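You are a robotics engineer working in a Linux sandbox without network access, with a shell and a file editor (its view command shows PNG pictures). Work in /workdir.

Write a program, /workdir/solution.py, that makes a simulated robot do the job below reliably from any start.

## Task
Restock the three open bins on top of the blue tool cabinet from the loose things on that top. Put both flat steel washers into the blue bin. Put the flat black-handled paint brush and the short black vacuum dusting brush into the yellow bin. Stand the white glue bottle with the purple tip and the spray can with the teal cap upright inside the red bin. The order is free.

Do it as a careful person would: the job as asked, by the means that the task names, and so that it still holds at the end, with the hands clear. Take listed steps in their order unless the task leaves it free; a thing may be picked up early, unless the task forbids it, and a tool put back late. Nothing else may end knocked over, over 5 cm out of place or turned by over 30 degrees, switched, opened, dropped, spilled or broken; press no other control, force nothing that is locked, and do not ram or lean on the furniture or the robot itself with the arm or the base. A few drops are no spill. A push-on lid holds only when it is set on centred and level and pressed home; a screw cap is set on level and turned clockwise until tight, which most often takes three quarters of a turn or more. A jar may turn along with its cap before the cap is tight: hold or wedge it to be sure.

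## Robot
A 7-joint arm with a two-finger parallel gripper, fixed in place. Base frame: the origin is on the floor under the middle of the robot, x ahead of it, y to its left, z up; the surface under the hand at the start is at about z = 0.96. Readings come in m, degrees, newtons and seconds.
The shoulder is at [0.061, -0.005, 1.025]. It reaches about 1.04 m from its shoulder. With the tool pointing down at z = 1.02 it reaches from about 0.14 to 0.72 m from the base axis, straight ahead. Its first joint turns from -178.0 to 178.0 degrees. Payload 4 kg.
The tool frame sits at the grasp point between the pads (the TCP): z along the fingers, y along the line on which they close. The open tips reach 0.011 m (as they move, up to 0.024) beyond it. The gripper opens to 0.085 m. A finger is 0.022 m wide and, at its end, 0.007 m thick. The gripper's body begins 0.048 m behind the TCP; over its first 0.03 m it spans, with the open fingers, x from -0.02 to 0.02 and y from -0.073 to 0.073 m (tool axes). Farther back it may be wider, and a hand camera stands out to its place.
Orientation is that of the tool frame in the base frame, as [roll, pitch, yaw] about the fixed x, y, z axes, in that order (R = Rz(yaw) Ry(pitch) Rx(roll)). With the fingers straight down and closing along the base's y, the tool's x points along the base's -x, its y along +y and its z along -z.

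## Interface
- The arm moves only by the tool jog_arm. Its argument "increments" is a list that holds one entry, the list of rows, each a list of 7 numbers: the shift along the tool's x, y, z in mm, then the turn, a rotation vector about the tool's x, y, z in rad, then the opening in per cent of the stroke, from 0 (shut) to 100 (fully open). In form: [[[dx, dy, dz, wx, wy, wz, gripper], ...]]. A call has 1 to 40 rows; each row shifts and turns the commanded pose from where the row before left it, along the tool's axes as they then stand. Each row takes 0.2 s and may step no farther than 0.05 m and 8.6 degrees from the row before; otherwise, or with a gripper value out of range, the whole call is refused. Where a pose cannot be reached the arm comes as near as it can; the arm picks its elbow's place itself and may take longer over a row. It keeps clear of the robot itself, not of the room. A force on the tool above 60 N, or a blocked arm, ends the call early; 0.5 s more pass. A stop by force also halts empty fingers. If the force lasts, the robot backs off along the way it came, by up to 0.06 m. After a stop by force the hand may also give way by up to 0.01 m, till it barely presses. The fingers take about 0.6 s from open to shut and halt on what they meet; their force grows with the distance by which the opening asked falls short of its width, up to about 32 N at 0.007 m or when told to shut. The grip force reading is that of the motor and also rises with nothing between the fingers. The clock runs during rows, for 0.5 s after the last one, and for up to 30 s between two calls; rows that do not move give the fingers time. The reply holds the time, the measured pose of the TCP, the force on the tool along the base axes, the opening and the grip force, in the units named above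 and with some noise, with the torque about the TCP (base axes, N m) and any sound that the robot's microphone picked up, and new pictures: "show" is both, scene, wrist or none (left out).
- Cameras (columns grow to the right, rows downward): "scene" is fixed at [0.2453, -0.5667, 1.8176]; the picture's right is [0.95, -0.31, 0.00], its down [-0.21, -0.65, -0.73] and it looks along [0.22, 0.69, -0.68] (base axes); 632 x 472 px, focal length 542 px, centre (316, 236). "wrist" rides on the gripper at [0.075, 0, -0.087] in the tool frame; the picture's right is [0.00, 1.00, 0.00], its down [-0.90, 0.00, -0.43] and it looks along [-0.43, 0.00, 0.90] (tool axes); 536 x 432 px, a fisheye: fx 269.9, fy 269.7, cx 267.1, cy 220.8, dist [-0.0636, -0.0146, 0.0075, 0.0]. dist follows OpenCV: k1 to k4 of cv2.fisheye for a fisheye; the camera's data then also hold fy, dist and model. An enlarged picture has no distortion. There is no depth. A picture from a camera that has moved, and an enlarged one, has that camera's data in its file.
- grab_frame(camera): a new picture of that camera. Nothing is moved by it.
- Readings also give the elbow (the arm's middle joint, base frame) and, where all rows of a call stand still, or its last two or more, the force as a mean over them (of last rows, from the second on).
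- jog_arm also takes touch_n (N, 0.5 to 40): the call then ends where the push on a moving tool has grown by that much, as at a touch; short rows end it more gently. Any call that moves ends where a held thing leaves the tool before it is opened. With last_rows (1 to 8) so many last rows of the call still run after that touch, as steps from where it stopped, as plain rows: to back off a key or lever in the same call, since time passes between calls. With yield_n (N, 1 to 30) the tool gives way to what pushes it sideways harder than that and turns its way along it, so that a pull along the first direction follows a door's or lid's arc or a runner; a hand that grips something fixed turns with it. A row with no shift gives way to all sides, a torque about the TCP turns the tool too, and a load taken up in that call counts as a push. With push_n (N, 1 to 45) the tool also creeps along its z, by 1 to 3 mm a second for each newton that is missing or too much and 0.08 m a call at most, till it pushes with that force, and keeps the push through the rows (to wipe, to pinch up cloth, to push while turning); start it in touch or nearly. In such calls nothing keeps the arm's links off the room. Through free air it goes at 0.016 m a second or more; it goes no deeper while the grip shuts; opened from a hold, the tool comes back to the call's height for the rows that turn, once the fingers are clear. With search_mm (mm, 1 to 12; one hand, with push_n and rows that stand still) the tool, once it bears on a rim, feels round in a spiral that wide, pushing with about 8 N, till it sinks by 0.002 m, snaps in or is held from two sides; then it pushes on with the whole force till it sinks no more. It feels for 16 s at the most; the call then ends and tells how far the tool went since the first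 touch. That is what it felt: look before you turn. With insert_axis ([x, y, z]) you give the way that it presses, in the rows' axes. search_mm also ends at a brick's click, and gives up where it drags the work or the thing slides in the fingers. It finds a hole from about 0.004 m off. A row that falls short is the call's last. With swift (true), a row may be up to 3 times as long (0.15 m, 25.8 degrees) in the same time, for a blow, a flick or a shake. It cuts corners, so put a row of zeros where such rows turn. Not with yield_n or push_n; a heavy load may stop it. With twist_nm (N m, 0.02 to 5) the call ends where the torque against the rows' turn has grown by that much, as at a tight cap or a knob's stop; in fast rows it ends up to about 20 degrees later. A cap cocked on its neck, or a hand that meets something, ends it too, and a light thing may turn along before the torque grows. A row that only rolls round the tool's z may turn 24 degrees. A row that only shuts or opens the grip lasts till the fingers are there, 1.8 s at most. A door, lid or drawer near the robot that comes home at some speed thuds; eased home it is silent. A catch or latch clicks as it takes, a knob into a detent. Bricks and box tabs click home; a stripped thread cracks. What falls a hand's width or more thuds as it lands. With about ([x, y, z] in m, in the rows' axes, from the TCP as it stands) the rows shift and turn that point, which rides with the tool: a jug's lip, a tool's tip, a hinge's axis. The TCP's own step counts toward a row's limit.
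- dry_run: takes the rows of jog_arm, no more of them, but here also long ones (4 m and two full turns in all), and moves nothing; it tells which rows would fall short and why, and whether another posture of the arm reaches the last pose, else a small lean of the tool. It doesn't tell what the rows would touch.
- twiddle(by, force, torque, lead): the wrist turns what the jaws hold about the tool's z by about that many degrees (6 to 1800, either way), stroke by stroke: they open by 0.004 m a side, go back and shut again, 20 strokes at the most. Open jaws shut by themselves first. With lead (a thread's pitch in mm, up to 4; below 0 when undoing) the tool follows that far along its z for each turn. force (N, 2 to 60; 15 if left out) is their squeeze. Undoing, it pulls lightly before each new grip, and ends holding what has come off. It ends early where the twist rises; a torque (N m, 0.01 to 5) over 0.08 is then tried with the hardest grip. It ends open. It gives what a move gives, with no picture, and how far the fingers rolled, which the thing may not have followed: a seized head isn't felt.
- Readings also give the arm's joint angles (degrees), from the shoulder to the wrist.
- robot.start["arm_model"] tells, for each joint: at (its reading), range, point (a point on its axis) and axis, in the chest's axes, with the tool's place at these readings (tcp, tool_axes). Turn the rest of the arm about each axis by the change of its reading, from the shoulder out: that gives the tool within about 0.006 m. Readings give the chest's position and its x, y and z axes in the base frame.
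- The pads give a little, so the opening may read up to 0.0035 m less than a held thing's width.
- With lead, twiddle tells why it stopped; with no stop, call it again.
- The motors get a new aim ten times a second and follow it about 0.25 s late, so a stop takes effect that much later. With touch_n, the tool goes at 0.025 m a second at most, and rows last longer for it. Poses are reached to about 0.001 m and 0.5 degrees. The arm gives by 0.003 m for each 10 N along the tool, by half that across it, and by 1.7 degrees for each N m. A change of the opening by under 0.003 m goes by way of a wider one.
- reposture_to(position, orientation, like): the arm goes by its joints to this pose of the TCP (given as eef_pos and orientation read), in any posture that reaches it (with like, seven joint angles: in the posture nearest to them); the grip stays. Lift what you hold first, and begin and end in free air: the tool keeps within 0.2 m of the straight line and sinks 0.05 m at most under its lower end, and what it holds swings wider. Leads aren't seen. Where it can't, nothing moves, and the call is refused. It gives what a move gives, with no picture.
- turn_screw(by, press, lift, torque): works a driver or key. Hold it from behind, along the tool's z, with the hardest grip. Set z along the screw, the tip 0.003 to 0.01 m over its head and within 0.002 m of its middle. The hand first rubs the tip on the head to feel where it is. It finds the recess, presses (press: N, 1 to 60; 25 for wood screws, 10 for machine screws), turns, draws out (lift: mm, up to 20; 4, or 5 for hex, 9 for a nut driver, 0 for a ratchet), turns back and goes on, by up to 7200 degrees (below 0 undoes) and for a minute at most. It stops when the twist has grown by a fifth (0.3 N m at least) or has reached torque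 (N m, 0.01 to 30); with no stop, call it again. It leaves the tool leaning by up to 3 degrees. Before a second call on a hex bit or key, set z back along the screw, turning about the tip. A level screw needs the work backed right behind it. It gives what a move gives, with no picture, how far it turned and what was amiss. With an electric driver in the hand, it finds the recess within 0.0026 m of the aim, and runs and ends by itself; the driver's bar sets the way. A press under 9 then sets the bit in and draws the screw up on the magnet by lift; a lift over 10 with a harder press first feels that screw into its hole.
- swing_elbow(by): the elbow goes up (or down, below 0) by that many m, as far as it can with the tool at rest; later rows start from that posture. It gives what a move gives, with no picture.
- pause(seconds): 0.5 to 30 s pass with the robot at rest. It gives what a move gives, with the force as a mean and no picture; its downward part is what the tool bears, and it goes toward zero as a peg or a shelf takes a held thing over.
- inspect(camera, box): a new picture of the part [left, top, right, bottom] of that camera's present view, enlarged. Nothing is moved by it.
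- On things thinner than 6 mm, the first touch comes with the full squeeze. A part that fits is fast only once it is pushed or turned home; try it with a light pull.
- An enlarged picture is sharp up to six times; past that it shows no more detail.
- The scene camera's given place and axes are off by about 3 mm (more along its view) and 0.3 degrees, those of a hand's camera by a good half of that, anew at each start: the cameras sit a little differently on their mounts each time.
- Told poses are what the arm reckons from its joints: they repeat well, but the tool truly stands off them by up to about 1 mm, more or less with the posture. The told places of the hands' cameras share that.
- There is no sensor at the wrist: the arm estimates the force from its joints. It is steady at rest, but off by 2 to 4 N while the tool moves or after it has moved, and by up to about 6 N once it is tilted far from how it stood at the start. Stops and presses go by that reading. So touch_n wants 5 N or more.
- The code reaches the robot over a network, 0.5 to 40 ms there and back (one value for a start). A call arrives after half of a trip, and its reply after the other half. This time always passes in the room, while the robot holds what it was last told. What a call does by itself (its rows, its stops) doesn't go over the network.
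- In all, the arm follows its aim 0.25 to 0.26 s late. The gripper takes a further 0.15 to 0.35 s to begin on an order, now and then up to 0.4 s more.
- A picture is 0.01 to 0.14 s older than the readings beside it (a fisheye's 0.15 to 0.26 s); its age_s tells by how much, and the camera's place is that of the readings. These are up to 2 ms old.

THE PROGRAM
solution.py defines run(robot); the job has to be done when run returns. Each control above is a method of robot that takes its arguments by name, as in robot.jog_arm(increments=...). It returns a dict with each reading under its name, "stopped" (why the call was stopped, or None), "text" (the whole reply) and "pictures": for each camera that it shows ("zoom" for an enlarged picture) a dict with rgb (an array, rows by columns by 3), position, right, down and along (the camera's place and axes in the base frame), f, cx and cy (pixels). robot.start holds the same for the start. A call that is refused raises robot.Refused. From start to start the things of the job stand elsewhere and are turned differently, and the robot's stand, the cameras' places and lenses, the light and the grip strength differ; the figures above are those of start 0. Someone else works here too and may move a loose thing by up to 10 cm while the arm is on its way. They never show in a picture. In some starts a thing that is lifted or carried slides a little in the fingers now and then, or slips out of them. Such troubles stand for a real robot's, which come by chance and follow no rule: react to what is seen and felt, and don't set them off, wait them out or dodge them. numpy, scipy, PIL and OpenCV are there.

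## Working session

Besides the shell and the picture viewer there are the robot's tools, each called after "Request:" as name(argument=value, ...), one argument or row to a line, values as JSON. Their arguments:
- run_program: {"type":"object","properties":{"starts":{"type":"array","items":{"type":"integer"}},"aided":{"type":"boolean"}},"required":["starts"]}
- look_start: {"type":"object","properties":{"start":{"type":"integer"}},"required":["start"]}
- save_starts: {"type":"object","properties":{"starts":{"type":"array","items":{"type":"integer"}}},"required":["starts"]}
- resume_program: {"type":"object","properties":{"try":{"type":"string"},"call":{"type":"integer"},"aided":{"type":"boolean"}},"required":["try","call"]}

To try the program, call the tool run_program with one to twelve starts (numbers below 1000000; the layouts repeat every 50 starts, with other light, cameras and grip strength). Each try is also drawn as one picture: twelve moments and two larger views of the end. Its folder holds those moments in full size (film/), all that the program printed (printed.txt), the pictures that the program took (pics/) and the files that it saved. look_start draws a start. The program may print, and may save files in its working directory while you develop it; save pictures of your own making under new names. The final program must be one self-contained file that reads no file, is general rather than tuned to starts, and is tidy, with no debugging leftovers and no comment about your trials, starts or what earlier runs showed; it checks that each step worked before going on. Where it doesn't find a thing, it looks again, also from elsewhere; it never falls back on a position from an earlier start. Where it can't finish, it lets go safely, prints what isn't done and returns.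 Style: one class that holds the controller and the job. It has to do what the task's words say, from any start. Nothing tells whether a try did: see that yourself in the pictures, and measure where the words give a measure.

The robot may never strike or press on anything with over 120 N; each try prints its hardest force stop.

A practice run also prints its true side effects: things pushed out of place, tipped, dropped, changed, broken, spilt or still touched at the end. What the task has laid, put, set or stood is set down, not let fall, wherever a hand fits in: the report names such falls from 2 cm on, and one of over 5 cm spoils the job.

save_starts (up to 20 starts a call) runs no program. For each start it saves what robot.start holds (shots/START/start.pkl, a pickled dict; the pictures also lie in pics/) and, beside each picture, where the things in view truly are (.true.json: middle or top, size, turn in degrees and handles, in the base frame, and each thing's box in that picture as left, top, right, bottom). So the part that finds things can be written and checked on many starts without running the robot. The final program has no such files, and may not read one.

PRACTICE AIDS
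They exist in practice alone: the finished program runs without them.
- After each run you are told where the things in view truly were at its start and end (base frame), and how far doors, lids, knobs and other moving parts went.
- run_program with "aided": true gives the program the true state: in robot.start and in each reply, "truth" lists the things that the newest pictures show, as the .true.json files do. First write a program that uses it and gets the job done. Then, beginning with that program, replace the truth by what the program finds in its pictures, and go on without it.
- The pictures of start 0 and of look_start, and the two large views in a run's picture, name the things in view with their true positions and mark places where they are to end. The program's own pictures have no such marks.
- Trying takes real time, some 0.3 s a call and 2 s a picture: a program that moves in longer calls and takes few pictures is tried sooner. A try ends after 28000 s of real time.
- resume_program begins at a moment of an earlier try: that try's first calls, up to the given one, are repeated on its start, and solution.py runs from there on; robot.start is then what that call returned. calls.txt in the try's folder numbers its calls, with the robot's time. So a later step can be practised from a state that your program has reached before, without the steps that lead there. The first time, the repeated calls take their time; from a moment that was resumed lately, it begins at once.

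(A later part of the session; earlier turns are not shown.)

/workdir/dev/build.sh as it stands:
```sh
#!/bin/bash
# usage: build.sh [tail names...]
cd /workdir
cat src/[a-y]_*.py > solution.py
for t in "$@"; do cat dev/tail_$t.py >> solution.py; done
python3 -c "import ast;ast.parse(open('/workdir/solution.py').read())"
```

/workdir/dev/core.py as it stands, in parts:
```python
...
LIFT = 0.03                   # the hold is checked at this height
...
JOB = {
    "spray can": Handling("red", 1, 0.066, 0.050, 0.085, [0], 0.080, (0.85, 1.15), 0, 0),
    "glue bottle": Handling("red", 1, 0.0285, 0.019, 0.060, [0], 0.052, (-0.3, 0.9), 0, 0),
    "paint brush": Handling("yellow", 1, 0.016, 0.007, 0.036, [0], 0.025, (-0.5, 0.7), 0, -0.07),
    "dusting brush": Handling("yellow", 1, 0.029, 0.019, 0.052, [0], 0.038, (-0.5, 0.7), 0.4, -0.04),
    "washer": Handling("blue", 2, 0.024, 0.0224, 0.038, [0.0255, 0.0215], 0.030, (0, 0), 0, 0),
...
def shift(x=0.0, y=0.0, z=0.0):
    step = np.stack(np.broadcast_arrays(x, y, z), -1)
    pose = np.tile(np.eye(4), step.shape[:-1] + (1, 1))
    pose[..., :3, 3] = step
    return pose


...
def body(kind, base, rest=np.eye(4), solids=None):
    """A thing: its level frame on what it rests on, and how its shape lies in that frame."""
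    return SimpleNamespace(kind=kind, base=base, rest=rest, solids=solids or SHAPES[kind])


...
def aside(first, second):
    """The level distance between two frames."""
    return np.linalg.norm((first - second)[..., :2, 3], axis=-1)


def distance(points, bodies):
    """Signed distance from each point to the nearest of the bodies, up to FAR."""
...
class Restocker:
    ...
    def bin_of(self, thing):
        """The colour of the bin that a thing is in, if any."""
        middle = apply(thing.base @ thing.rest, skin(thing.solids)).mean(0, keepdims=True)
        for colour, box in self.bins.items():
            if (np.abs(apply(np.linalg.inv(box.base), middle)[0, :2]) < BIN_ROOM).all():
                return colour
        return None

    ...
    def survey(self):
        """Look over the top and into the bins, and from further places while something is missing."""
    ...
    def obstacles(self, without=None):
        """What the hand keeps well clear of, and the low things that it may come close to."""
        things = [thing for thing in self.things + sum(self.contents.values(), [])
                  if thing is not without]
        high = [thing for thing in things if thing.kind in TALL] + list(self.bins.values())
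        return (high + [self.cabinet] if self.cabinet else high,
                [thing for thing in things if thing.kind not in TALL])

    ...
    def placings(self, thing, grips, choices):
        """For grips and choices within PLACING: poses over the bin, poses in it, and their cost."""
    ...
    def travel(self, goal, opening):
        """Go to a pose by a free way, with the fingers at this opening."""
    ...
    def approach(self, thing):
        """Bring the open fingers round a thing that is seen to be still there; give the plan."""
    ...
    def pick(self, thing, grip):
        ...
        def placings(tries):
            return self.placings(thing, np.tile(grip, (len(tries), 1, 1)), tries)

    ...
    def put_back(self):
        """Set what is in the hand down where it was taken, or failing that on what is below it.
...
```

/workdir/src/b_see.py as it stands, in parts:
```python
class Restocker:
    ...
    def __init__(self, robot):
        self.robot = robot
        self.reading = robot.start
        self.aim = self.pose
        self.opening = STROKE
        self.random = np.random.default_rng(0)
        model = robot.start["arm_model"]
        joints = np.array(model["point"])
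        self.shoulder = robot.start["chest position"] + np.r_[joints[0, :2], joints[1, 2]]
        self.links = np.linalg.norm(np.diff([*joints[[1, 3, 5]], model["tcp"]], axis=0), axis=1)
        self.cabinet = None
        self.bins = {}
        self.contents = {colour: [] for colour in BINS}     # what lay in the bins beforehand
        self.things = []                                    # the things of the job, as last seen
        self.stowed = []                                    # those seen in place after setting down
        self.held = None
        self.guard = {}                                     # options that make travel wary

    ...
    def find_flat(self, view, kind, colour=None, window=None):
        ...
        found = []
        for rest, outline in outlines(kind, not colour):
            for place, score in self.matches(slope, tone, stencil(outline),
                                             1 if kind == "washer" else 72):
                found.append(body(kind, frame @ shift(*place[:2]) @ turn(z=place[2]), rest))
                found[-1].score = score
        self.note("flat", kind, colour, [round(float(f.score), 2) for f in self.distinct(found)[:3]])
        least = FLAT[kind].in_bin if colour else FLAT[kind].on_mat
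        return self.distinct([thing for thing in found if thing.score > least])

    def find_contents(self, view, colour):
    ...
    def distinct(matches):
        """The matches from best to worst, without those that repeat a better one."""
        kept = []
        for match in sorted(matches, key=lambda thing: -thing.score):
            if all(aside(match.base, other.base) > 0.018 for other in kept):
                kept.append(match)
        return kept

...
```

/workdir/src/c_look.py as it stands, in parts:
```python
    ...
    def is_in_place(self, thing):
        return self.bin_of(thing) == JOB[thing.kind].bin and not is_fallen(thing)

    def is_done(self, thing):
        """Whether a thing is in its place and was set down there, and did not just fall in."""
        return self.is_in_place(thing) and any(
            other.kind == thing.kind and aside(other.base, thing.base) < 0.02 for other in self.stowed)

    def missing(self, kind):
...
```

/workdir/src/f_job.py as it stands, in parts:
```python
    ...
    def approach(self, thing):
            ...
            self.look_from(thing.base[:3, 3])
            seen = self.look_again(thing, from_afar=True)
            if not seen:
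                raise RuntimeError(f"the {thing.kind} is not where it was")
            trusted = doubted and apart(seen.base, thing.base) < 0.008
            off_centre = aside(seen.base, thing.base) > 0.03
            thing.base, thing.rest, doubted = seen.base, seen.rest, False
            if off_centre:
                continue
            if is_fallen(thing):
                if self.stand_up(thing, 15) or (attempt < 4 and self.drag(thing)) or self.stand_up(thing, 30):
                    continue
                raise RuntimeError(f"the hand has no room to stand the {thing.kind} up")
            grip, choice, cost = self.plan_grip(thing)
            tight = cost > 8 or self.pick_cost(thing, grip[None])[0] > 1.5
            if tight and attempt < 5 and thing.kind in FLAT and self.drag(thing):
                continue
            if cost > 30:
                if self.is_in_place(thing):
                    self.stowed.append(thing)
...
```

```bash
cd /workdir; cat > /tmp/e3.py <<'EOF'
import sys; sys.path.insert(0,'dev'); from ed import *
sub('src/c_look.py','''    def is_done(self, thing):
        """Whether a thing is in its place and was set down there, and did not just fall in."""
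        return self.is_in_place(thing) and any(
            other.kind == thing.kind and aside(other.base, thing.base) < 0.02 for other in self.stowed)
''','''    def was_set_down(self, thing):
        return any(other.kind == thing.kind and aside(other.base, thing.base) < 0.02
                   for other in self.stowed)

    def is_done(self, thing):
        """Whether a thing is in its place and was set down there, and did not just fall in."""
        return self.is_in_place(thing) and self.was_set_down(thing)
''')
sub('src/b_see.py','''        return self.distinct([thing for thing in found if thing.score > least])''',
'''        return self.distinct([thing for thing in found
                              if thing.score > least - 0.1 * self.was_set_down(thing)])''')
sub('src/b_see.py','''# those seen in place after setting down''','''# where they were set down in the bins''')
sub('src/f_job.py','''                continue
            self.held = None
''','''                continue
            self.stowed.append(body(thing.kind, self.pose @ self.held.base))
            self.held = None
''')
EOF
python3 /tmp/e3.py; dev/build.sh log
```

```text
(no output)
```

Request:
run_program(
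  starts=[187,188,189,190,192,193,194,196,198,199],
  aided=true,
)

```text
start 187: the program ran to its end; ended at 382 s after 237 calls; force stops 0; side effects: none; picture: runs/033_start187/film.png
truly, at the start (base frame, m): washer middle [0.463, -0.041, 0.961], turned 82.0 degrees; parts bin middle [0.652, -0.004, 1.022], turned -99.0 degrees; washer middle [0.448, -0.151, 0.961], turned -143.0 degrees; black-handled paint brush middle [0.581, 0.15, 0.966], turned -90.0 degrees; parts bin middle [0.707, 0.25, 1.022], turned -90.0 degrees; black dusting brush attachment middle [0.508, 0.252, 0.979], turned -87.0 degrees; glue bottle middle [0.539, -0.249, 1.047], turned 92.0 degrees; parts bin top [0.707, -0.19, 0.964], turned -90.0 degrees; contact cleaner can middle [0.452, -0.261, 1.041], turned 166.0 degrees; lid middle [0.452, -0.261, 1.113], turned 166.0 degrees
truly, at the end (base frame, m): washer middle [0.644, 0.035, 0.965], turned 20.0 degrees; parts bin middle [0.645, 0.001, 1.022], turned -99.0 degrees; washer middle [0.609, 0.014, 0.965], turned -22.0 degrees; black-handled paint brush middle [0.703, 0.259, 0.97], turned -70.0 degrees; parts bin middle [0.707, 0.25, 1.022], turned -90.0 degrees; black dusting brush attachment middle [0.691, 0.256, 0.989], turned -106.0 degrees; glue bottle middle [0.657, -0.175, 1.051], turned 102.0 degrees; contact cleaner can middle [0.755, -0.194, 1.045], turned -173.0 degrees; lid middle [0.755, -0.194, 1.117], turned -173.0 degrees; top tool cabinet drawer middle [0.508, 0.03, 0.841], slid to 0.0 (shut 0.0, open 0.375); toothbrush middle [0.705, 0.208, 0.972], turned 0.0 degrees; parts bin middle [0.707, -0.19, 1.022], turned -90.0 degrees
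truly, parts that move: top tool cabinet drawer slides from 0 (shut) to 375 (open) mm: 0 at the start, 0 to 0 on the way, 0 at the end; second tool cabinet drawer slides from 0 (shut) to 375 (open) mm: 0 at the start, 0 to 0 on the way, 0 at the end; third tool cabinet drawer slides from 0 (shut) to 375 (open) mm: 0 at the start, 0 to 0 on the way, 0 at the end
Looking again: the washer slipped out of the fingers.

start 188: the program ran to its end; ended at 350 s after 198 calls; force stops 0; side effects: none; picture: runs/033_start188/film.png
truly, at the start (base frame, m): washer middle [0.417, 0.288, 0.961], turned -28.0 degrees; parts bin middle [0.707, 0.03, 1.022], turned -90.0 degrees; washer middle [0.469, -0.034, 0.961], turned 78.0 degrees; black-handled paint brush middle [0.517, 0.103, 0.966], turned -180.0 degrees; parts bin middle [0.707, 0.25, 1.022], turned -90.0 degrees; black dusting brush attachment middle [0.508, 0.252, 0.979], turned -87.0 degrees; glue bottle middle [0.456, -0.146, 1.047], turned -142.0 degrees; parts bin top [0.651, -0.18, 0.964], turned 107.0 degrees; contact cleaner can middle [0.467, -0.23, 1.041], turned -90.0 degrees; lid middle [0.467, -0.23, 1.113], turned -90.0 degrees; parts bin middle [0.651, -0.18, 1.022], turned 107.0 degrees
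truly, at the end (base frame, m): washer middle [0.687, 0.064, 0.965], turned 47.0 degrees; parts bin middle [0.707, 0.03, 1.022], turned -90.0 degrees; washer middle [0.658, 0.032, 0.965], turned 160.0 degrees; black-handled paint brush middle [0.704, 0.26, 0.97], turned -69.0 degrees; parts bin middle [0.707, 0.25, 1.022], turned -90.0 degrees; black dusting brush attachment middle [0.731, 0.254, 0.993], turned -48.0 degrees; glue bottle middle [0.598, -0.181, 1.051], turned 179.0 degrees; parts bin top [0.651, -0.18, 0.964], turned 107.0 degrees; contact cleaner can middle [0.7, -0.171, 1.045], turned -136.0 degrees; lid middle [0.7, -0.171, 1.117], turned -136.0 degrees; parts bin middle [0.651, -0.18, 1.022], turned 107.0 degrees; top tool cabinet drawer middle [0.508, 0.03, 0.841], slid to 0.0 (shut 0.0, open 0.375)
truly, parts that move: top tool cabinet drawer slides from 0 (shut) to 375 (open) mm: 0 at the start, 0 to 0 on the way, 0 at the end; second tool cabinet drawer slides from 0 (shut) to 375 (open) mm: 0 at the start, 0 to 0 on the way, 0 at the end; third tool cabinet drawer slides from 0 (shut) to 375 (open) mm: 0 at the start, 0 to 0 on the way, 0 at the end

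start 189: the program ran to its end; ended at 625 s after 360 calls; force stops 0; side effects: none; picture: runs/033_start189/film.png
truly, at the start (base frame, m): washer middle [0.443, 0.033, 0.961], turned 174.0 degrees; parts bin middle [0.707, 0.03, 1.022], turned -90.0 degrees; washer middle [0.521, -0.099, 0.961], turned 168.0 degrees; black-handled paint brush middle [0.581, 0.15, 0.966], turned -90.0 degrees; parts bin middle [0.707, 0.25, 1.022], turned -90.0 degrees; black dusting brush attachment middle [0.508, 0.252, 0.979], turned -87.0 degrees; glue bottle middle [0.431, -0.14, 1.047], turned 153.0 degrees; parts bin top [0.707, -0.19, 0.964], turned -90.0 degrees; contact cleaner can middle [0.432, -0.266, 1.041], turned 122.0 degrees; lid middle [0.432, -0.266, 1.113], turned 122.0 degrees
truly, at the end (base frame, m): washer middle [0.65, 0.039, 0.965], turned 171.0 degrees; parts bin middle [0.707, 0.03, 1.022], turned -90.0 degrees; washer middle [0.709, 0.037, 0.965], turned -72.0 degrees; black-handled paint brush middle [0.7, 0.246, 0.97], turned -90.0 degrees; parts bin middle [0.707, 0.25, 1.022], turned -90.0 degrees; black dusting brush attachment middle [0.684, 0.266, 0.992], turned -59.0 degrees; glue bottle middle [0.749, -0.176, 1.051], turned 116.0 degrees; parts bin top [0.707, -0.19, 0.964], turned -90.0 degrees; contact cleaner can middle [0.655, -0.191, 1.045], turned 58.0 degrees; lid middle [0.655, -0.191, 1.117], turned 58.0 degrees; toothbrush middle [0.705, 0.208, 0.972], turned 0.0 degrees; top tool cabinet drawer middle [0.508, 0.03, 0.841], slid to 0.0 (shut 0.0, open 0.375); parts bin middle [0.707, -0.19, 1.022], turned -90.0 degrees
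truly, parts that move: top tool cabinet drawer slides from 0 (shut) to 375 (open) mm: 0 at the start, 0 to 0 on the way, 0 at the end; second tool cabinet drawer slides from 0 (shut) to 375 (open) mm: 0 at the start, 0 to 0 on the way, 0 at the end; third tool cabinet drawer slides from 0 (shut) to 375 (open) mm: 0 at the start, 0 to 0 on the way, 0 at the end
Looking again: the spray can slipped out of the fingers.
Looking again: the hand has no room to stand the spray can up.
Looking again: the hand has no room to stand the spray can up.

start 190: the program ran to its end; ended at 307 s after 182 calls; force stops 0; side effects: none; picture: runs/033_start190/film.png
truly, at the start (base frame, m): washer middle [0.483, 0.205, 0.961], turned -158.0 degrees; parts bin middle [0.657, 0.03, 1.022], turned -90.0 degrees; washer middle [0.451, 0.2, 0.961], turned -93.0 degrees; black-handled paint brush middle [0.531, 0.15, 0.966], turned -90.0 degrees; parts bin middle [0.657, 0.25, 1.022], turned -90.0 degrees; black dusting brush attachment middle [0.458, 0.252, 0.979], turned -87.0 degrees; glue bottle middle [0.405, -0.058, 1.047], turned -56.0 degrees; parts bin top [0.607, -0.196, 0.964], turned 77.0 degrees; contact cleaner can middle [0.386, -0.22, 1.041], turned -137.0 degrees; lid middle [0.386, -0.22, 1.113], turned -137.0 degrees; parts bin middle [0.607, -0.196, 1.022], turned 77.0 degrees
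truly, at the end (base frame, m): washer middle [0.621, 0.025, 0.965], turned 138.0 degrees; parts bin middle [0.657, 0.03, 1.022], turned -90.0 degrees; washer middle [0.679, 0.064, 0.965], turned -49.0 degrees; black-handled paint brush middle [0.649, 0.25, 0.97], turned -90.0 degrees; parts bin middle [0.657, 0.25, 1.022], turned -90.0 degrees; black dusting brush attachment middle [0.636, 0.268, 0.993], turned -53.0 degrees; glue bottle middle [0.559, -0.171, 1.051], turned -85.0 degrees; contact cleaner can middle [0.649, -0.207, 1.045], turned -138.0 degrees; lid middle [0.649, -0.207, 1.117], turned -138.0 degrees; parts bin middle [0.607, -0.196, 1.022], turned 77.0 degrees; top tool cabinet drawer middle [0.458, 0.03, 0.841], slid to 0.0 (shut 0.0, open 0.375)
truly, parts that move: top tool cabinet drawer slides from 0 (shut) to 375 (open) mm: 0 at the start, 0 to 0 on the way, 0 at the end; second tool cabinet drawer slides from 0 (shut) to 375 (open) mm: 0 at the start, 0 to 0 on the way, 0 at the end

start 192: the program ran to its end; ended at 396 s after 283 calls; force stops 0; side effects: none; picture: runs/033_start192/film.png
truly, at the start (base frame, m): washer middle [0.469, -0.013, 0.961], turned 12.0 degrees; parts bin middle [0.757, -0.02, 1.022], turned -90.0 degrees; washer middle [0.502, 0.058, 0.961], turned 41.0 degrees; black-handled paint brush middle [0.631, 0.1, 0.966], turned -90.0 degrees; parts bin middle [0.757, 0.2, 1.022], turned -90.0 degrees; black dusting brush attachment middle [0.558, 0.202, 0.979], turned -87.0 degrees; glue bottle middle [0.501, -0.176, 1.047], turned -166.0 degrees; contact cleaner can middle [0.57, -0.288, 1.041], turned -154.0 degrees; lid middle [0.57, -0.288, 1.113], turned -154.0 degrees
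truly, at the end (base frame, m): washer middle [0.769, -0.032, 0.965], turned 34.0 degrees; parts bin middle [0.757, -0.02, 1.022], turned -90.0 degrees; washer middle [0.735, -0.012, 0.965], turned 53.0 degrees; black-handled paint brush middle [0.752, 0.242, 0.97], turned -89.0 degrees; parts bin middle [0.757, 0.2, 1.022], turned -90.0 degrees; black dusting brush attachment middle [0.751, 0.21, 0.984], turned -66.0 degrees; glue bottle middle [0.707, -0.222, 1.051], turned 140.0 degrees; contact cleaner can middle [0.805, -0.235, 1.045], turned 175.0 degrees; lid middle [0.805, -0.235, 1.117], turned 175.0 degrees; toothbrush middle [0.755, 0.158, 0.972], turned 0.0 degrees; top tool cabinet drawer middle [0.558, -0.02, 0.841], slid to 0.0 (shut 0.0, open 0.375); parts bin middle [0.757, -0.24, 1.022], turned -90.0 degrees
truly, parts that move: top tool cabinet drawer slides from 0 (shut) to 375 (open) mm: 0 at the start, 0 to 0 on the way, 0 at the end; second tool cabinet drawer slides from 0 (shut) to 375 (open) mm: 0 at the start, 0 to 0 on the way, 0 at the end; third tool cabinet drawer slides from 0 (shut) to 375 (open) mm: 0 at the start, 0 to 0 on the way, 0 at the end
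Looking again: the paint brush slipped out of the fingers.
Looking again: the hand has no room for the paint brush.
Looking again: the washer slipped out of the fingers.

start 193: the program ran to its end; ended at 379 s after 236 calls; force stops 0; side effects: none; picture: runs/033_start193/film.png
truly, at the start (base frame, m): washer middle [0.506, 0.02, 0.961], turned 72.0 degrees; parts bin middle [0.661, -0.054, 1.022], turned -82.0 degrees; washer middle [0.48, -0.094, 0.961], turned 123.0 degrees; black-handled paint brush middle [0.55, 0.082, 0.966], turned -96.0 degrees; parts bin middle [0.707, 0.2, 1.022], turned -90.0 degrees; black dusting brush attachment middle [0.508, 0.202, 0.979], turned -87.0 degrees; glue bottle middle [0.425, -0.09, 1.047], turned 125.0 degrees; parts bin top [0.639, -0.266, 0.964], turned -84.0 degrees; contact cleaner can middle [0.439, -0.269, 1.041], turned 172.0 degrees
truly, at the end (base frame, m): washer middle [0.685, -0.051, 0.965], turned 19.0 degrees; parts bin middle [0.661, -0.054, 1.022], turned -82.0 degrees; washer middle [0.646, -0.052, 0.965], turned 47.0 degrees; black-handled paint brush middle [0.685, 0.212, 0.97], turned -68.0 degrees; parts bin middle [0.707, 0.2, 1.022], turned -90.0 degrees; black dusting brush attachment middle [0.748, 0.203, 0.99], turned -50.0 degrees; glue bottle middle [0.588, -0.255, 1.051], turned 136.0 degrees; parts bin top [0.639, -0.266, 0.964], turned -84.0 degrees; contact cleaner can middle [0.689, -0.261, 1.045], turned -133.0 degrees; lid middle [0.689, -0.261, 1.117], turned -133.0 degrees; parts bin middle [0.639, -0.266, 1.022], turned -84.0 degrees; top tool cabinet drawer middle [0.508, -0.02, 0.841], slid to 0.0 (shut 0.0, open 0.375)
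truly, parts that move: top tool cabinet drawer slides from 0 (shut) to 375 (open) mm: 0 at the start, 0 to 0 on the way, 0 at the end; second tool cabinet drawer slides from 0 (shut) to 375 (open) mm: 0 at the start, 0 to 0 on the way, 0 at the end; third tool cabinet drawer slides from 0 (shut) to 375 (open) mm: 0 at the start, 0 to 0 on the way, 0 at the end
Looking again: the washer slipped out of the fingers.

start 194: the program ran to its end; ended at 314 s after 184 calls; force stops 0; side effects: none; picture: runs/033_start194/film.png
truly, at the start (base frame, m): washer middle [0.49, 0.052, 0.961], turned -57.0 degrees; parts bin middle [0.757, -0.02, 1.022], turned -90.0 degrees; washer middle [0.49, -0.068, 0.961], turned -43.0 degrees; black-handled paint brush middle [0.631, 0.1, 0.966], turned -90.0 degrees; parts bin middle [0.757, 0.2, 1.022], turned -90.0 degrees; black dusting brush attachment middle [0.558, 0.202, 0.979], turned -87.0 degrees; glue bottle middle [0.583, -0.021, 1.047], turned -83.0 degrees; contact cleaner can middle [0.566, -0.154, 1.041], turned 146.0 degrees; lid middle [0.566, -0.154, 1.113], turned 146.0 degrees
truly, at the end (base frame, m): washer middle [0.722, 0.01, 0.965], turned 55.0 degrees; parts bin middle [0.757, -0.02, 1.022], turned -90.0 degrees; washer middle [0.738, -0.037, 0.965], turned -97.0 degrees; black-handled paint brush middle [0.74, 0.203, 0.97], turned -90.0 degrees; parts bin middle [0.757, 0.2, 1.022], turned -90.0 degrees; black dusting brush attachment middle [0.789, 0.205, 0.993], turned -48.0 degrees; glue bottle middle [0.704, -0.225, 1.051], turned -135.0 degrees; contact cleaner can middle [0.803, -0.238, 1.045], turned -178.0 degrees; lid middle [0.803, -0.238, 1.117], turned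 -178.0 degrees; toothbrush middle [0.755, 0.158, 0.972], turned 0.0 degrees; top tool cabinet drawer middle [0.558, -0.02, 0.841], slid to 0.0 (shut 0.0, open 0.375); parts bin middle [0.757, -0.24, 1.022], turned -90.0 degrees
truly, parts that move: top tool cabinet drawer slides from 0 (shut) to 375 (open) mm: 0 at the start, 0 to 0 on the way, 0 at the end; second tool cabinet drawer slides from 0 (shut) to 375 (open) mm: 0 at the start, 0 to 0 on the way, 0 at the end; third tool cabinet drawer slides from 0 (shut) to 375 (open) mm: 0 at the start, 0 to 0 on the way, 0 at the end

start 196: the program ran to its end; ended at 377 s after 211 calls; force stops 0; side effects: none; picture: runs/033_start196/film.png
truly, at the start (base frame, m): washer middle [0.462, 0.282, 0.961], turned -113.0 degrees; parts bin middle [0.741, 0.019, 1.022], turned -86.0 degrees; washer middle [0.604, -0.111, 0.961], turned 21.0 degrees; black-handled paint brush middle [0.574, 0.119, 0.966], turned 175.0 degrees; parts bin middle [0.757, 0.25, 1.022], turned -90.0 degrees; black dusting brush attachment middle [0.558, 0.252, 0.979], turned -87.0 degrees; glue bottle middle [0.473, -0.136, 1.047], turned 81.0 degrees; parts bin top [0.757, -0.19, 0.964], turned -90.0 degrees; contact cleaner can middle [0.489, -0.255, 1.041], turned -51.0 degrees
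truly, at the end (base frame, m): washer middle [0.678, 0.012, 0.965], turned -75.0 degrees; parts bin middle [0.741, 0.019, 1.022], turned -86.0 degrees; washer middle [0.734, 0.03, 0.965], turned -162.0 degrees; black-handled paint brush middle [0.749, 0.25, 0.97], turned 90.0 degrees; parts bin middle [0.757, 0.25, 1.022], turned -90.0 degrees; black dusting brush attachment middle [0.726, 0.276, 0.989], turned -77.0 degrees; glue bottle middle [0.707, -0.171, 1.051], turned 28.0 degrees; parts bin top [0.757, -0.19, 0.964], turned -90.0 degrees; contact cleaner can middle [0.805, -0.193, 1.045], turned -58.0 degrees; lid middle [0.805, -0.193, 1.117], turned -58.0 degrees; top tool cabinet drawer middle [0.558, 0.03, 0.841], slid to 0.0 (shut 0.0, open 0.375); parts bin middle [0.757, -0.19, 1.022], turned -90.0 degrees
truly, parts that move: top tool cabinet drawer slides from 0 (shut) to 375 (open) mm: 0 at the start, 0 to 0 on the way, 0 at the end; second tool cabinet drawer slides from 0 (shut) to 375 (open) mm: 0 at the start, 0 to 0 on the way, 0 at the end; third tool cabinet drawer slides from 0 (shut) to 375 (open) mm: 0 at the start, 0 to 0 on the way, 0 at the end

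start 198: the program ran to its end; ended at 420 s after 284 calls; force stops 0; side effects: none; picture: runs/033_start198/film.png
truly, at the start (base frame, m): washer middle [0.446, 0.066, 0.961], turned -101.0 degrees; parts bin middle [0.713, -0.009, 1.022], turned 94.0 degrees; washer middle [0.519, -0.202, 0.961], turned -40.0 degrees; black-handled paint brush middle [0.534, 0.081, 0.966], turned 175.0 degrees; parts bin middle [0.707, 0.2, 1.022], turned -90.0 degrees; black dusting brush attachment middle [0.508, 0.202, 0.979], turned -87.0 degrees; glue bottle middle [0.507, -0.068, 1.047], turned 105.0 degrees; parts bin top [0.671, -0.211, 0.964], turned 85.0 degrees; contact cleaner can middle [0.452, -0.3, 1.041], turned 60.0 degrees; lid middle [0.452, -0.3, 1.113], turned 60.0 degrees; parts bin middle [0.671, -0.211, 1.022], turned 85.0 degrees
truly, at the end (base frame, m): washer middle [0.675, -0.008, 0.965], turned 47.0 degrees; parts bin middle [0.713, -0.009, 1.022], turned 94.0 degrees; washer middle [0.704, -0.045, 0.965], turned -4.0 degrees; black-handled paint brush middle [0.709, 0.201, 0.97], turned 90.0 degrees; parts bin middle [0.707, 0.2, 1.022], turned -90.0 degrees; black dusting brush attachment middle [0.703, 0.216, 0.992], turned -58.0 degrees; glue bottle middle [0.62, -0.193, 1.051], turned 129.0 degrees; parts bin top [0.671, -0.211, 0.964], turned 85.0 degrees; contact cleaner can middle [0.72, -0.216, 1.045], turned 59.0 degrees; lid middle [0.72, -0.216, 1.117], turned 59.0 degrees; parts bin middle [0.671, -0.211, 1.022], turned 85.0 degrees; top tool cabinet drawer middle [0.508, -0.02, 0.841], slid to 0.0 (shut 0.0, open 0.375)
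truly, parts that move: top tool cabinet drawer slides from 0 (shut) to 375 (open) mm: 0 at the start, 0 to 0 on the way, 0 at the end
Looking again: the washer slipped out of the fingers.
Looking again: the washer slipped out of the fingers.

start 199: the program ran to its end; ended at 317 s after 193 calls; force stops 0; side effects: none; picture: runs/033_start199/film.png
truly, at the start (base frame, m): washer middle [0.431, 0.138, 0.961], turned 165.0 degrees; parts bin middle [0.707, 0.03, 1.022], turned -90.0 degrees; washer middle [0.434, 0.042, 0.961], turned 172.0 degrees; black-handled paint brush middle [0.581, 0.15, 0.966], turned -90.0 degrees; parts bin middle [0.707, 0.25, 1.022], turned -90.0 degrees; black dusting brush attachment middle [0.508, 0.252, 0.979], turned -87.0 degrees; glue bottle middle [0.479, -0.062, 1.047], turned -83.0 degrees; parts bin top [0.707, -0.19, 0.964], turned -90.0 degrees; contact cleaner can middle [0.453, -0.214, 1.041], turned 81.0 degrees; lid middle [0.453, -0.214, 1.113], turned 81.0 degrees
truly, at the end (base frame, m): washer middle [0.681, 0.061, 0.965], turned 122.0 degrees; parts bin middle [0.707, 0.03, 1.022], turned -90.0 degrees; washer middle [0.678, 0.003, 0.965], turned 109.0 degrees; black-handled paint brush middle [0.7, 0.25, 0.97], turned -90.0 degrees; parts bin middle [0.707, 0.25, 1.022], turned -90.0 degrees; black dusting brush attachment middle [0.694, 0.273, 0.991], turned -67.0 degrees; glue bottle middle [0.654, -0.175, 1.051], turned -74.0 degrees; parts bin top [0.707, -0.19, 0.964], turned -90.0 degrees; contact cleaner can middle [0.752, -0.19, 1.045], turned 45.0 degrees; lid middle [0.752, -0.19, 1.117], turned 45.0 degrees; top tool cabinet drawer middle [0.508, 0.03,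 0.841], slid to 0.0 (shut 0.0, open 0.375); parts bin middle [0.707, -0.19, 1.022], turned -90.0 degrees
truly, parts that move: top tool cabinet drawer slides from 0 (shut) to 375 (open) mm: 0 at the start, 0 to 0 on the way, 0 at the end; second tool cabinet drawer slides from 0 (shut) to 375 (open) mm: 0 at the start, 0 to 0 on the way, 0 at the end; third tool cabinet drawer slides from 0 (shut) to 375 (open) mm: 0 at the start, 0 to 0 on the way, 0 at the end
```

```bash
cd /workdir; for r in 031_start173 032_start181 032_start185 033_start187 033_start192 033_start193 033_start198; do echo == $r; grep -B7 "TROUBLE the washer slipped" runs/$r/notes.txt | grep jog_arm | sed -E 's/q \[[^]]*\]//; s/jog_arm//' | cut -c1-230; done; python3 dev/ev.py '033_*' 2>&1 | sed -E 's/#[0-9]+ paint slid [^;]*w2[89];?//' | cut -c1-400 | head -12
```

```text
== 031_start173
#171  3  t 271.4 [0.5272, -0.0015, 0.9825] [-179.9, 0.3, -28.2] F [0.3, -0.4, 3.7] w 0.0381 0.3   
#172  3  t 273.4 [0.5271, -0.0023, 0.9841] [-180.0, 0.0, -28.3] F [-2.5, -0.6, 5.2] w 0.0245 1.0   
#173  3  t 274.8 [0.527, -0.002, 0.9842] [-180.0, 0.0, -28.3] F [-2.3, -0.5, 6.0] w 0.0234 8.8   
#174  8  t 276.9 [0.5266, -0.0017, 1.014] [-180.0, 0.0, -28.3] F [-1.2, -1.8, -0.4] w 0.0234 8.6   
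#175  24  t 281.1 [0.6353, 0.0631, 1.1318] [176.4, -7.6, 31.3] F [-1.6, 2.4, -1.0] w 0.022 0.2  stopped in row 17: the held thing left the tool; the commanded pose is now the measured one ['heard: thud']
== 032_start181
#172  10 {'touch_n': 6} t 292.1 [0.4452, 0.0246, 0.9827] [-179.9, -0.1, 35.9] F [0.1, -0.8, 1.2] w 0.0377 0.1  stopped in row 8: the force on the tool changed by as much as was asked; the commanded pose now lies on the row's line,
#173  3  t 293.3 [0.4451, 0.0246, 0.9826] [180.0, -0.1, 35.8] F [-0.1, -0.7, 3.2] w 0.0377 0.1   
#174  3  t 295.9 [0.4456, 0.025, 0.9837] [180.0, -0.1, 35.9] F [-0.5, -0.3, 6.1] w 0.0244 2.1   
#175  3  t 298.0 [0.4453, 0.0243, 0.9843] [-180.0, -0.3, 35.9] F [-0.5, 0.2, 5.0] w 0.0237 4.4   
#176  8  t 300.4 [0.4451, 0.024, 1.0143] [-180.0, -0.3, 35.9] F [-0.4, -0.6, -0.7] w 0.0207 0.0  stopped in row 8: the held thing left the tool; the commanded pose is now the measured one 
== 032_start185
#189  3  t 267.5 [0.4778, 0.0345, 0.983] [179.9, -0.4, 13.3] F [-0.1, -1.2, 3.0] w 0.0383 0.1   
#190  3  t 269.0 [0.4779, 0.0351, 0.9842] [180.0, -0.3, 13.3] F [0.1, -0.9, 5.4] w 0.0261 1.5   
#191  3  t 270.5 [0.478, 0.0352, 0.9844] [-180.0, -0.4, 13.3] F [-0.1, -1.5, 5.3] w 0.0241 8.2   
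#192  8  t 272.6 [0.4774, 0.0346, 1.0138] [-180.0, -0.4, 13.3] F [-1.0, -1.0, -1.3] w 0.0241 7.2   
#193  24  t 276.6 [0.5987, -0.0021, 1.1588] [-172.0, -15.5, -32.6] F [-1.0, -1.2, -1.9] w 0.0211 0.1  stopped in row 15: the held thing left the tool; the commanded pose is now the measured one ['heard: thud']
== 033_start187
#145  3  t 232.8 [0.4477, -0.1516, 0.9829] [179.7, 0.1, 33.9] F [-0.2, -0.2, 2.6] w 0.0384 0.1   
#146  3  t 234.3 [0.447, -0.1502, 0.984] [179.9, 0.1, 34.4] F [-1.1, 3.0, 4.3] w 0.0259 1.4   
#147  3  t 235.9 [0.4474, -0.1505, 0.9841] [-180.0, 0.0, 34.0] F [-0.8, 2.5, 5.3] w 0.024 6.4   
#148  8  t 238.0 [0.4475, -0.1509, 1.014] [179.9, 0.0, 33.9] F [1.0, 0.1, -1.5] w 0.024 5.6   
#149  20  t 242.9 [0.6333, 0.034, 1.1339] [179.2, -2.5, 66.9] F [0.6, -0.6, -0.8] w 0.0208 0.0  stopped in row 20: the held thing left the tool; the commanded pose is now the measured one ['heard: thud']
== 033_start192
#201  3  t 284.5 [0.4685, -0.0115, 0.9827] [-180.0, 0.2, -0.3] F [0.4, -0.5, 3.8] w 0.0384 0.0   
#202  3  t 286.4 [0.4691, -0.012, 0.984] [-180.0, 0.0, -0.3] F [0.2, 0.5, 6.8] w 0.026 1.6   
#203  3  t 287.9 [0.4693, -0.012, 0.9841] [-180.0, 0.0, -0.4] F [0.2, 0.6, 7.2] w 0.0232 4.1   
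#204  8  t 290.1 [0.469, -0.0117, 1.0134] [-180.0, 0.0, -0.3] F [0.3, -0.1, 0.6] w 0.0232 4.1   
#205  15  t 293.3 [0.6138, -0.016, 1.1216] [179.2, -6.0, 22.9] F [1.2, -0.2, -0.7] w 0.0208 0.0  stopped in row 12: the held thing left the tool; the commanded pose is now the measured one ['heard: thud']
== 033_start193
#146  3  t 234.5 [0.4796, -0.0926, 0.983] [180.0, 0.1, 1.0] F [-2.1, -1.7, 2.1] w 0.0387 0.1   
#147  3  t 236.0 [0.4803, -0.0919, 0.984] [-180.0, 0.0, 1.1] F [-0.9, 0.7, 4.7] w 0.026 1.3   
#148  3  t 237.9 [0.4804, -0.0919, 0.9841] [-180.0, -0.1, 1.1] F [-1.2, -0.9, 4.4] w 0.024 7.1   
#149  8  t 240.0 [0.4798, -0.0925, 1.0136] [-180.0, -0.1, 1.1] F [-1.4, -1.6, -0.4] w 0.024 7.3   
#150  19  t 242.6 [0.5007, -0.0903, 1.1308] [179.8, -0.7, -6.2] F [-0.4, -0.2, -1.5] w 0.0205 0.1  stopped in row 8: the held thing left the tool; the commanded pose is now the measured one ['heard: thud']
== 033_start198
#183  3  t 313.3 [0.4474, 0.069, 0.9828] [-179.9, 0.1, -11.6] F [-0.6, -0.7, 2.4] w 0.0381 0.1   
#184  3  t 314.8 [0.4474, 0.069, 0.984] [180.0, 0.0, -11.6] F [-0.8, 0.5, 5.0] w 0.0252 0.2   
#185  3  t 316.3 [0.4475, 0.0689, 0.9841] [180.0, 0.0, -11.7] F [-0.3, -0.1, 4.5] w 0.0241 4.7   
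#186  8  t 318.4 [0.4476, 0.069, 1.0138] [180.0, 0.0, -11.6] F [-1.4, 0.4, -0.9] w 0.0241 5.3   
#187  18  t 321.1 [0.4677, 0.0615, 1.1613] [-179.9, -1.2, -13.3] F [0.1, 1.4, -2.3] w 0.0211 0.1  stopped in row 9: the held thing left the tool; the commanded pose is now the measured one ['heard: thud']
#227  3  t 351.0 [0.4513, 0.0695, 0.9828] [-180.0, -0.3, 5.4] F [-0.9, -0.2, 0.8] w 0.0381 0.1   
#228  3  t 352.9 [0.4518, 0.0698, 0.9838] [-180.0, -0.2, 5.4] F [-1.0, -1.0, 3.8] w 0.0259 1.7   
#229  3  t 354.4 [0.452, 0.07, 0.9839] [-180.0, -0.3, 5.4] F [-0.7, 0.2, 4.4] w 0.0233 4.5   
#230  8  t 356.5 [0.4516, 0.0695, 1.0138] [-180.0, -0.3, 5.4] F [-0.4, -0.1, -0.9] w 0.0233 4.9   
#231  19  t 359.4 [0.5086, 0.0491, 1.1586] [178.7, -12.8, 13.9] F [-1.1, -0.5, -2.6] w 0.0211 0.0  stopped in row 10: the held thing left the tool; the commanded pose is now the measured one ['heard: thud']
== 033_start187 grip 24: #149 heard: thud; #149 washer fell [158, 148, -26] tilt 0>0 d298 w21; #211 bin moved [-7, 5, 0] tilt 0>0 d68 w0
== 033_start188 grip 44: #46 can slid [-3, -1, 3] tilt 0>0 d284 w66; #105 paint slid [-1, -1, 4] tilt 0>7 d50 w18; 
== 033_start189 grip 33: #46 heard: thud, thud; #46 can fell [108, 124, -78] tilt 0>90 d199 w0; #82 can moved [-38, -78, 0] tilt 90>90 d172 w0; #135 can moved [11, 25, 0] tilt 90>90 d68 w0; #143 can moved [3, 24, 0] tilt 90>90 d60 w0; #151 can moved [-15, -49, 0] tilt 90>90 d136 w0; #318 can fell [-28, 5, 0] tilt 90>90 d79 w0; #351 glue slid [16, 0, -16] tilt 0>0 d107 w66
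== 033_start190 grip 36: 
== 033_start192 grip 20: #70 glue slid [-13, 0, 19] tilt 0>1 d94 w28; #104 paint fell [14, 10, -157] tilt 23>0 d106 w0;  #205 heard: thud; #205 washer fell [44, 0, -30] tilt 0>0 d195 w21
== 033_start193 grip 27: #150 heard: thud; #150 washer fell [24, -65, -30] tilt 0>180 d141 w20
== 033_start194 grip 34: #127 paint slid [8, 6, -22] tilt 0>0 d35 w27
== 033_start196 grip 40: #45 can slid [-1, -2, 0] tilt 0>0 d355 w66; #92 paint moved [-68, -70, 0] tilt 0>0 d39 w36
== 033_start198 grip 24: #108 paint slid [0, 1, -3] tilt 3>0 d28 w18; #187 heard: thud; #187 washer fell [3, -2, -30] tilt 0>0 d172 w21; #231 heard: thud; #231 washer fell [21, 8, -30] tilt 0>180 d179 w21
== 033_start199 grip 32: #137 washer moved [62, -63, 0] tilt 0>0 d28 w38
```

```bash
cd /workdir; cat > dev/tail_wash.py <<'EOF'


class Dev(Logged):
    def run(s):
        s.survey(); out={}
        for i in range(12):
            sq=[0.0215,0.0195,0.016][i%3]
            JOB['washer']=JOB['washer']._replace(squeeze=[0.0255,0.0215,sq][:2+(i%3>0)])
            ws=[t for t in s.things if t.kind=='washer' and not s.bin_of(t)]
            if not ws: s.survey(); ws=[t for t in s.things if t.kind=='washer']
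            hi=s.obstacles()[0]
            th=max(ws,key=lambda t:distance(t.base[None,:3,3]+(0,0,0.05),hi)[0]); st='a'; f=0
            try:
                grip,ch=s.approach(th); st='p'; s.pick(th,grip); f=s.reading['finger_force']
                (gate,),_,_=s.placings(th,grip[None],ch[None])
                gate=shift(-0.13)@gate
                for k in range(2):
                    st=f'c{k}'; s.travel(gate,s.opening); s.travel(shift(z=LIFT)@s.held.origin,s.opening)
                st='ok'; s.put_back(); s.things.append(th)
            except RuntimeError as e:
                st+='!'+str(e)[11:16]
                if s.held: s.put_back()
                s.survey()
            out.setdefault(sq,[]).append(f'{st}/{f:.0f}')
        for k,v in out.items(): print(k,*v)
EOF
dev/build.sh log wash
```

```text
(no output)
```

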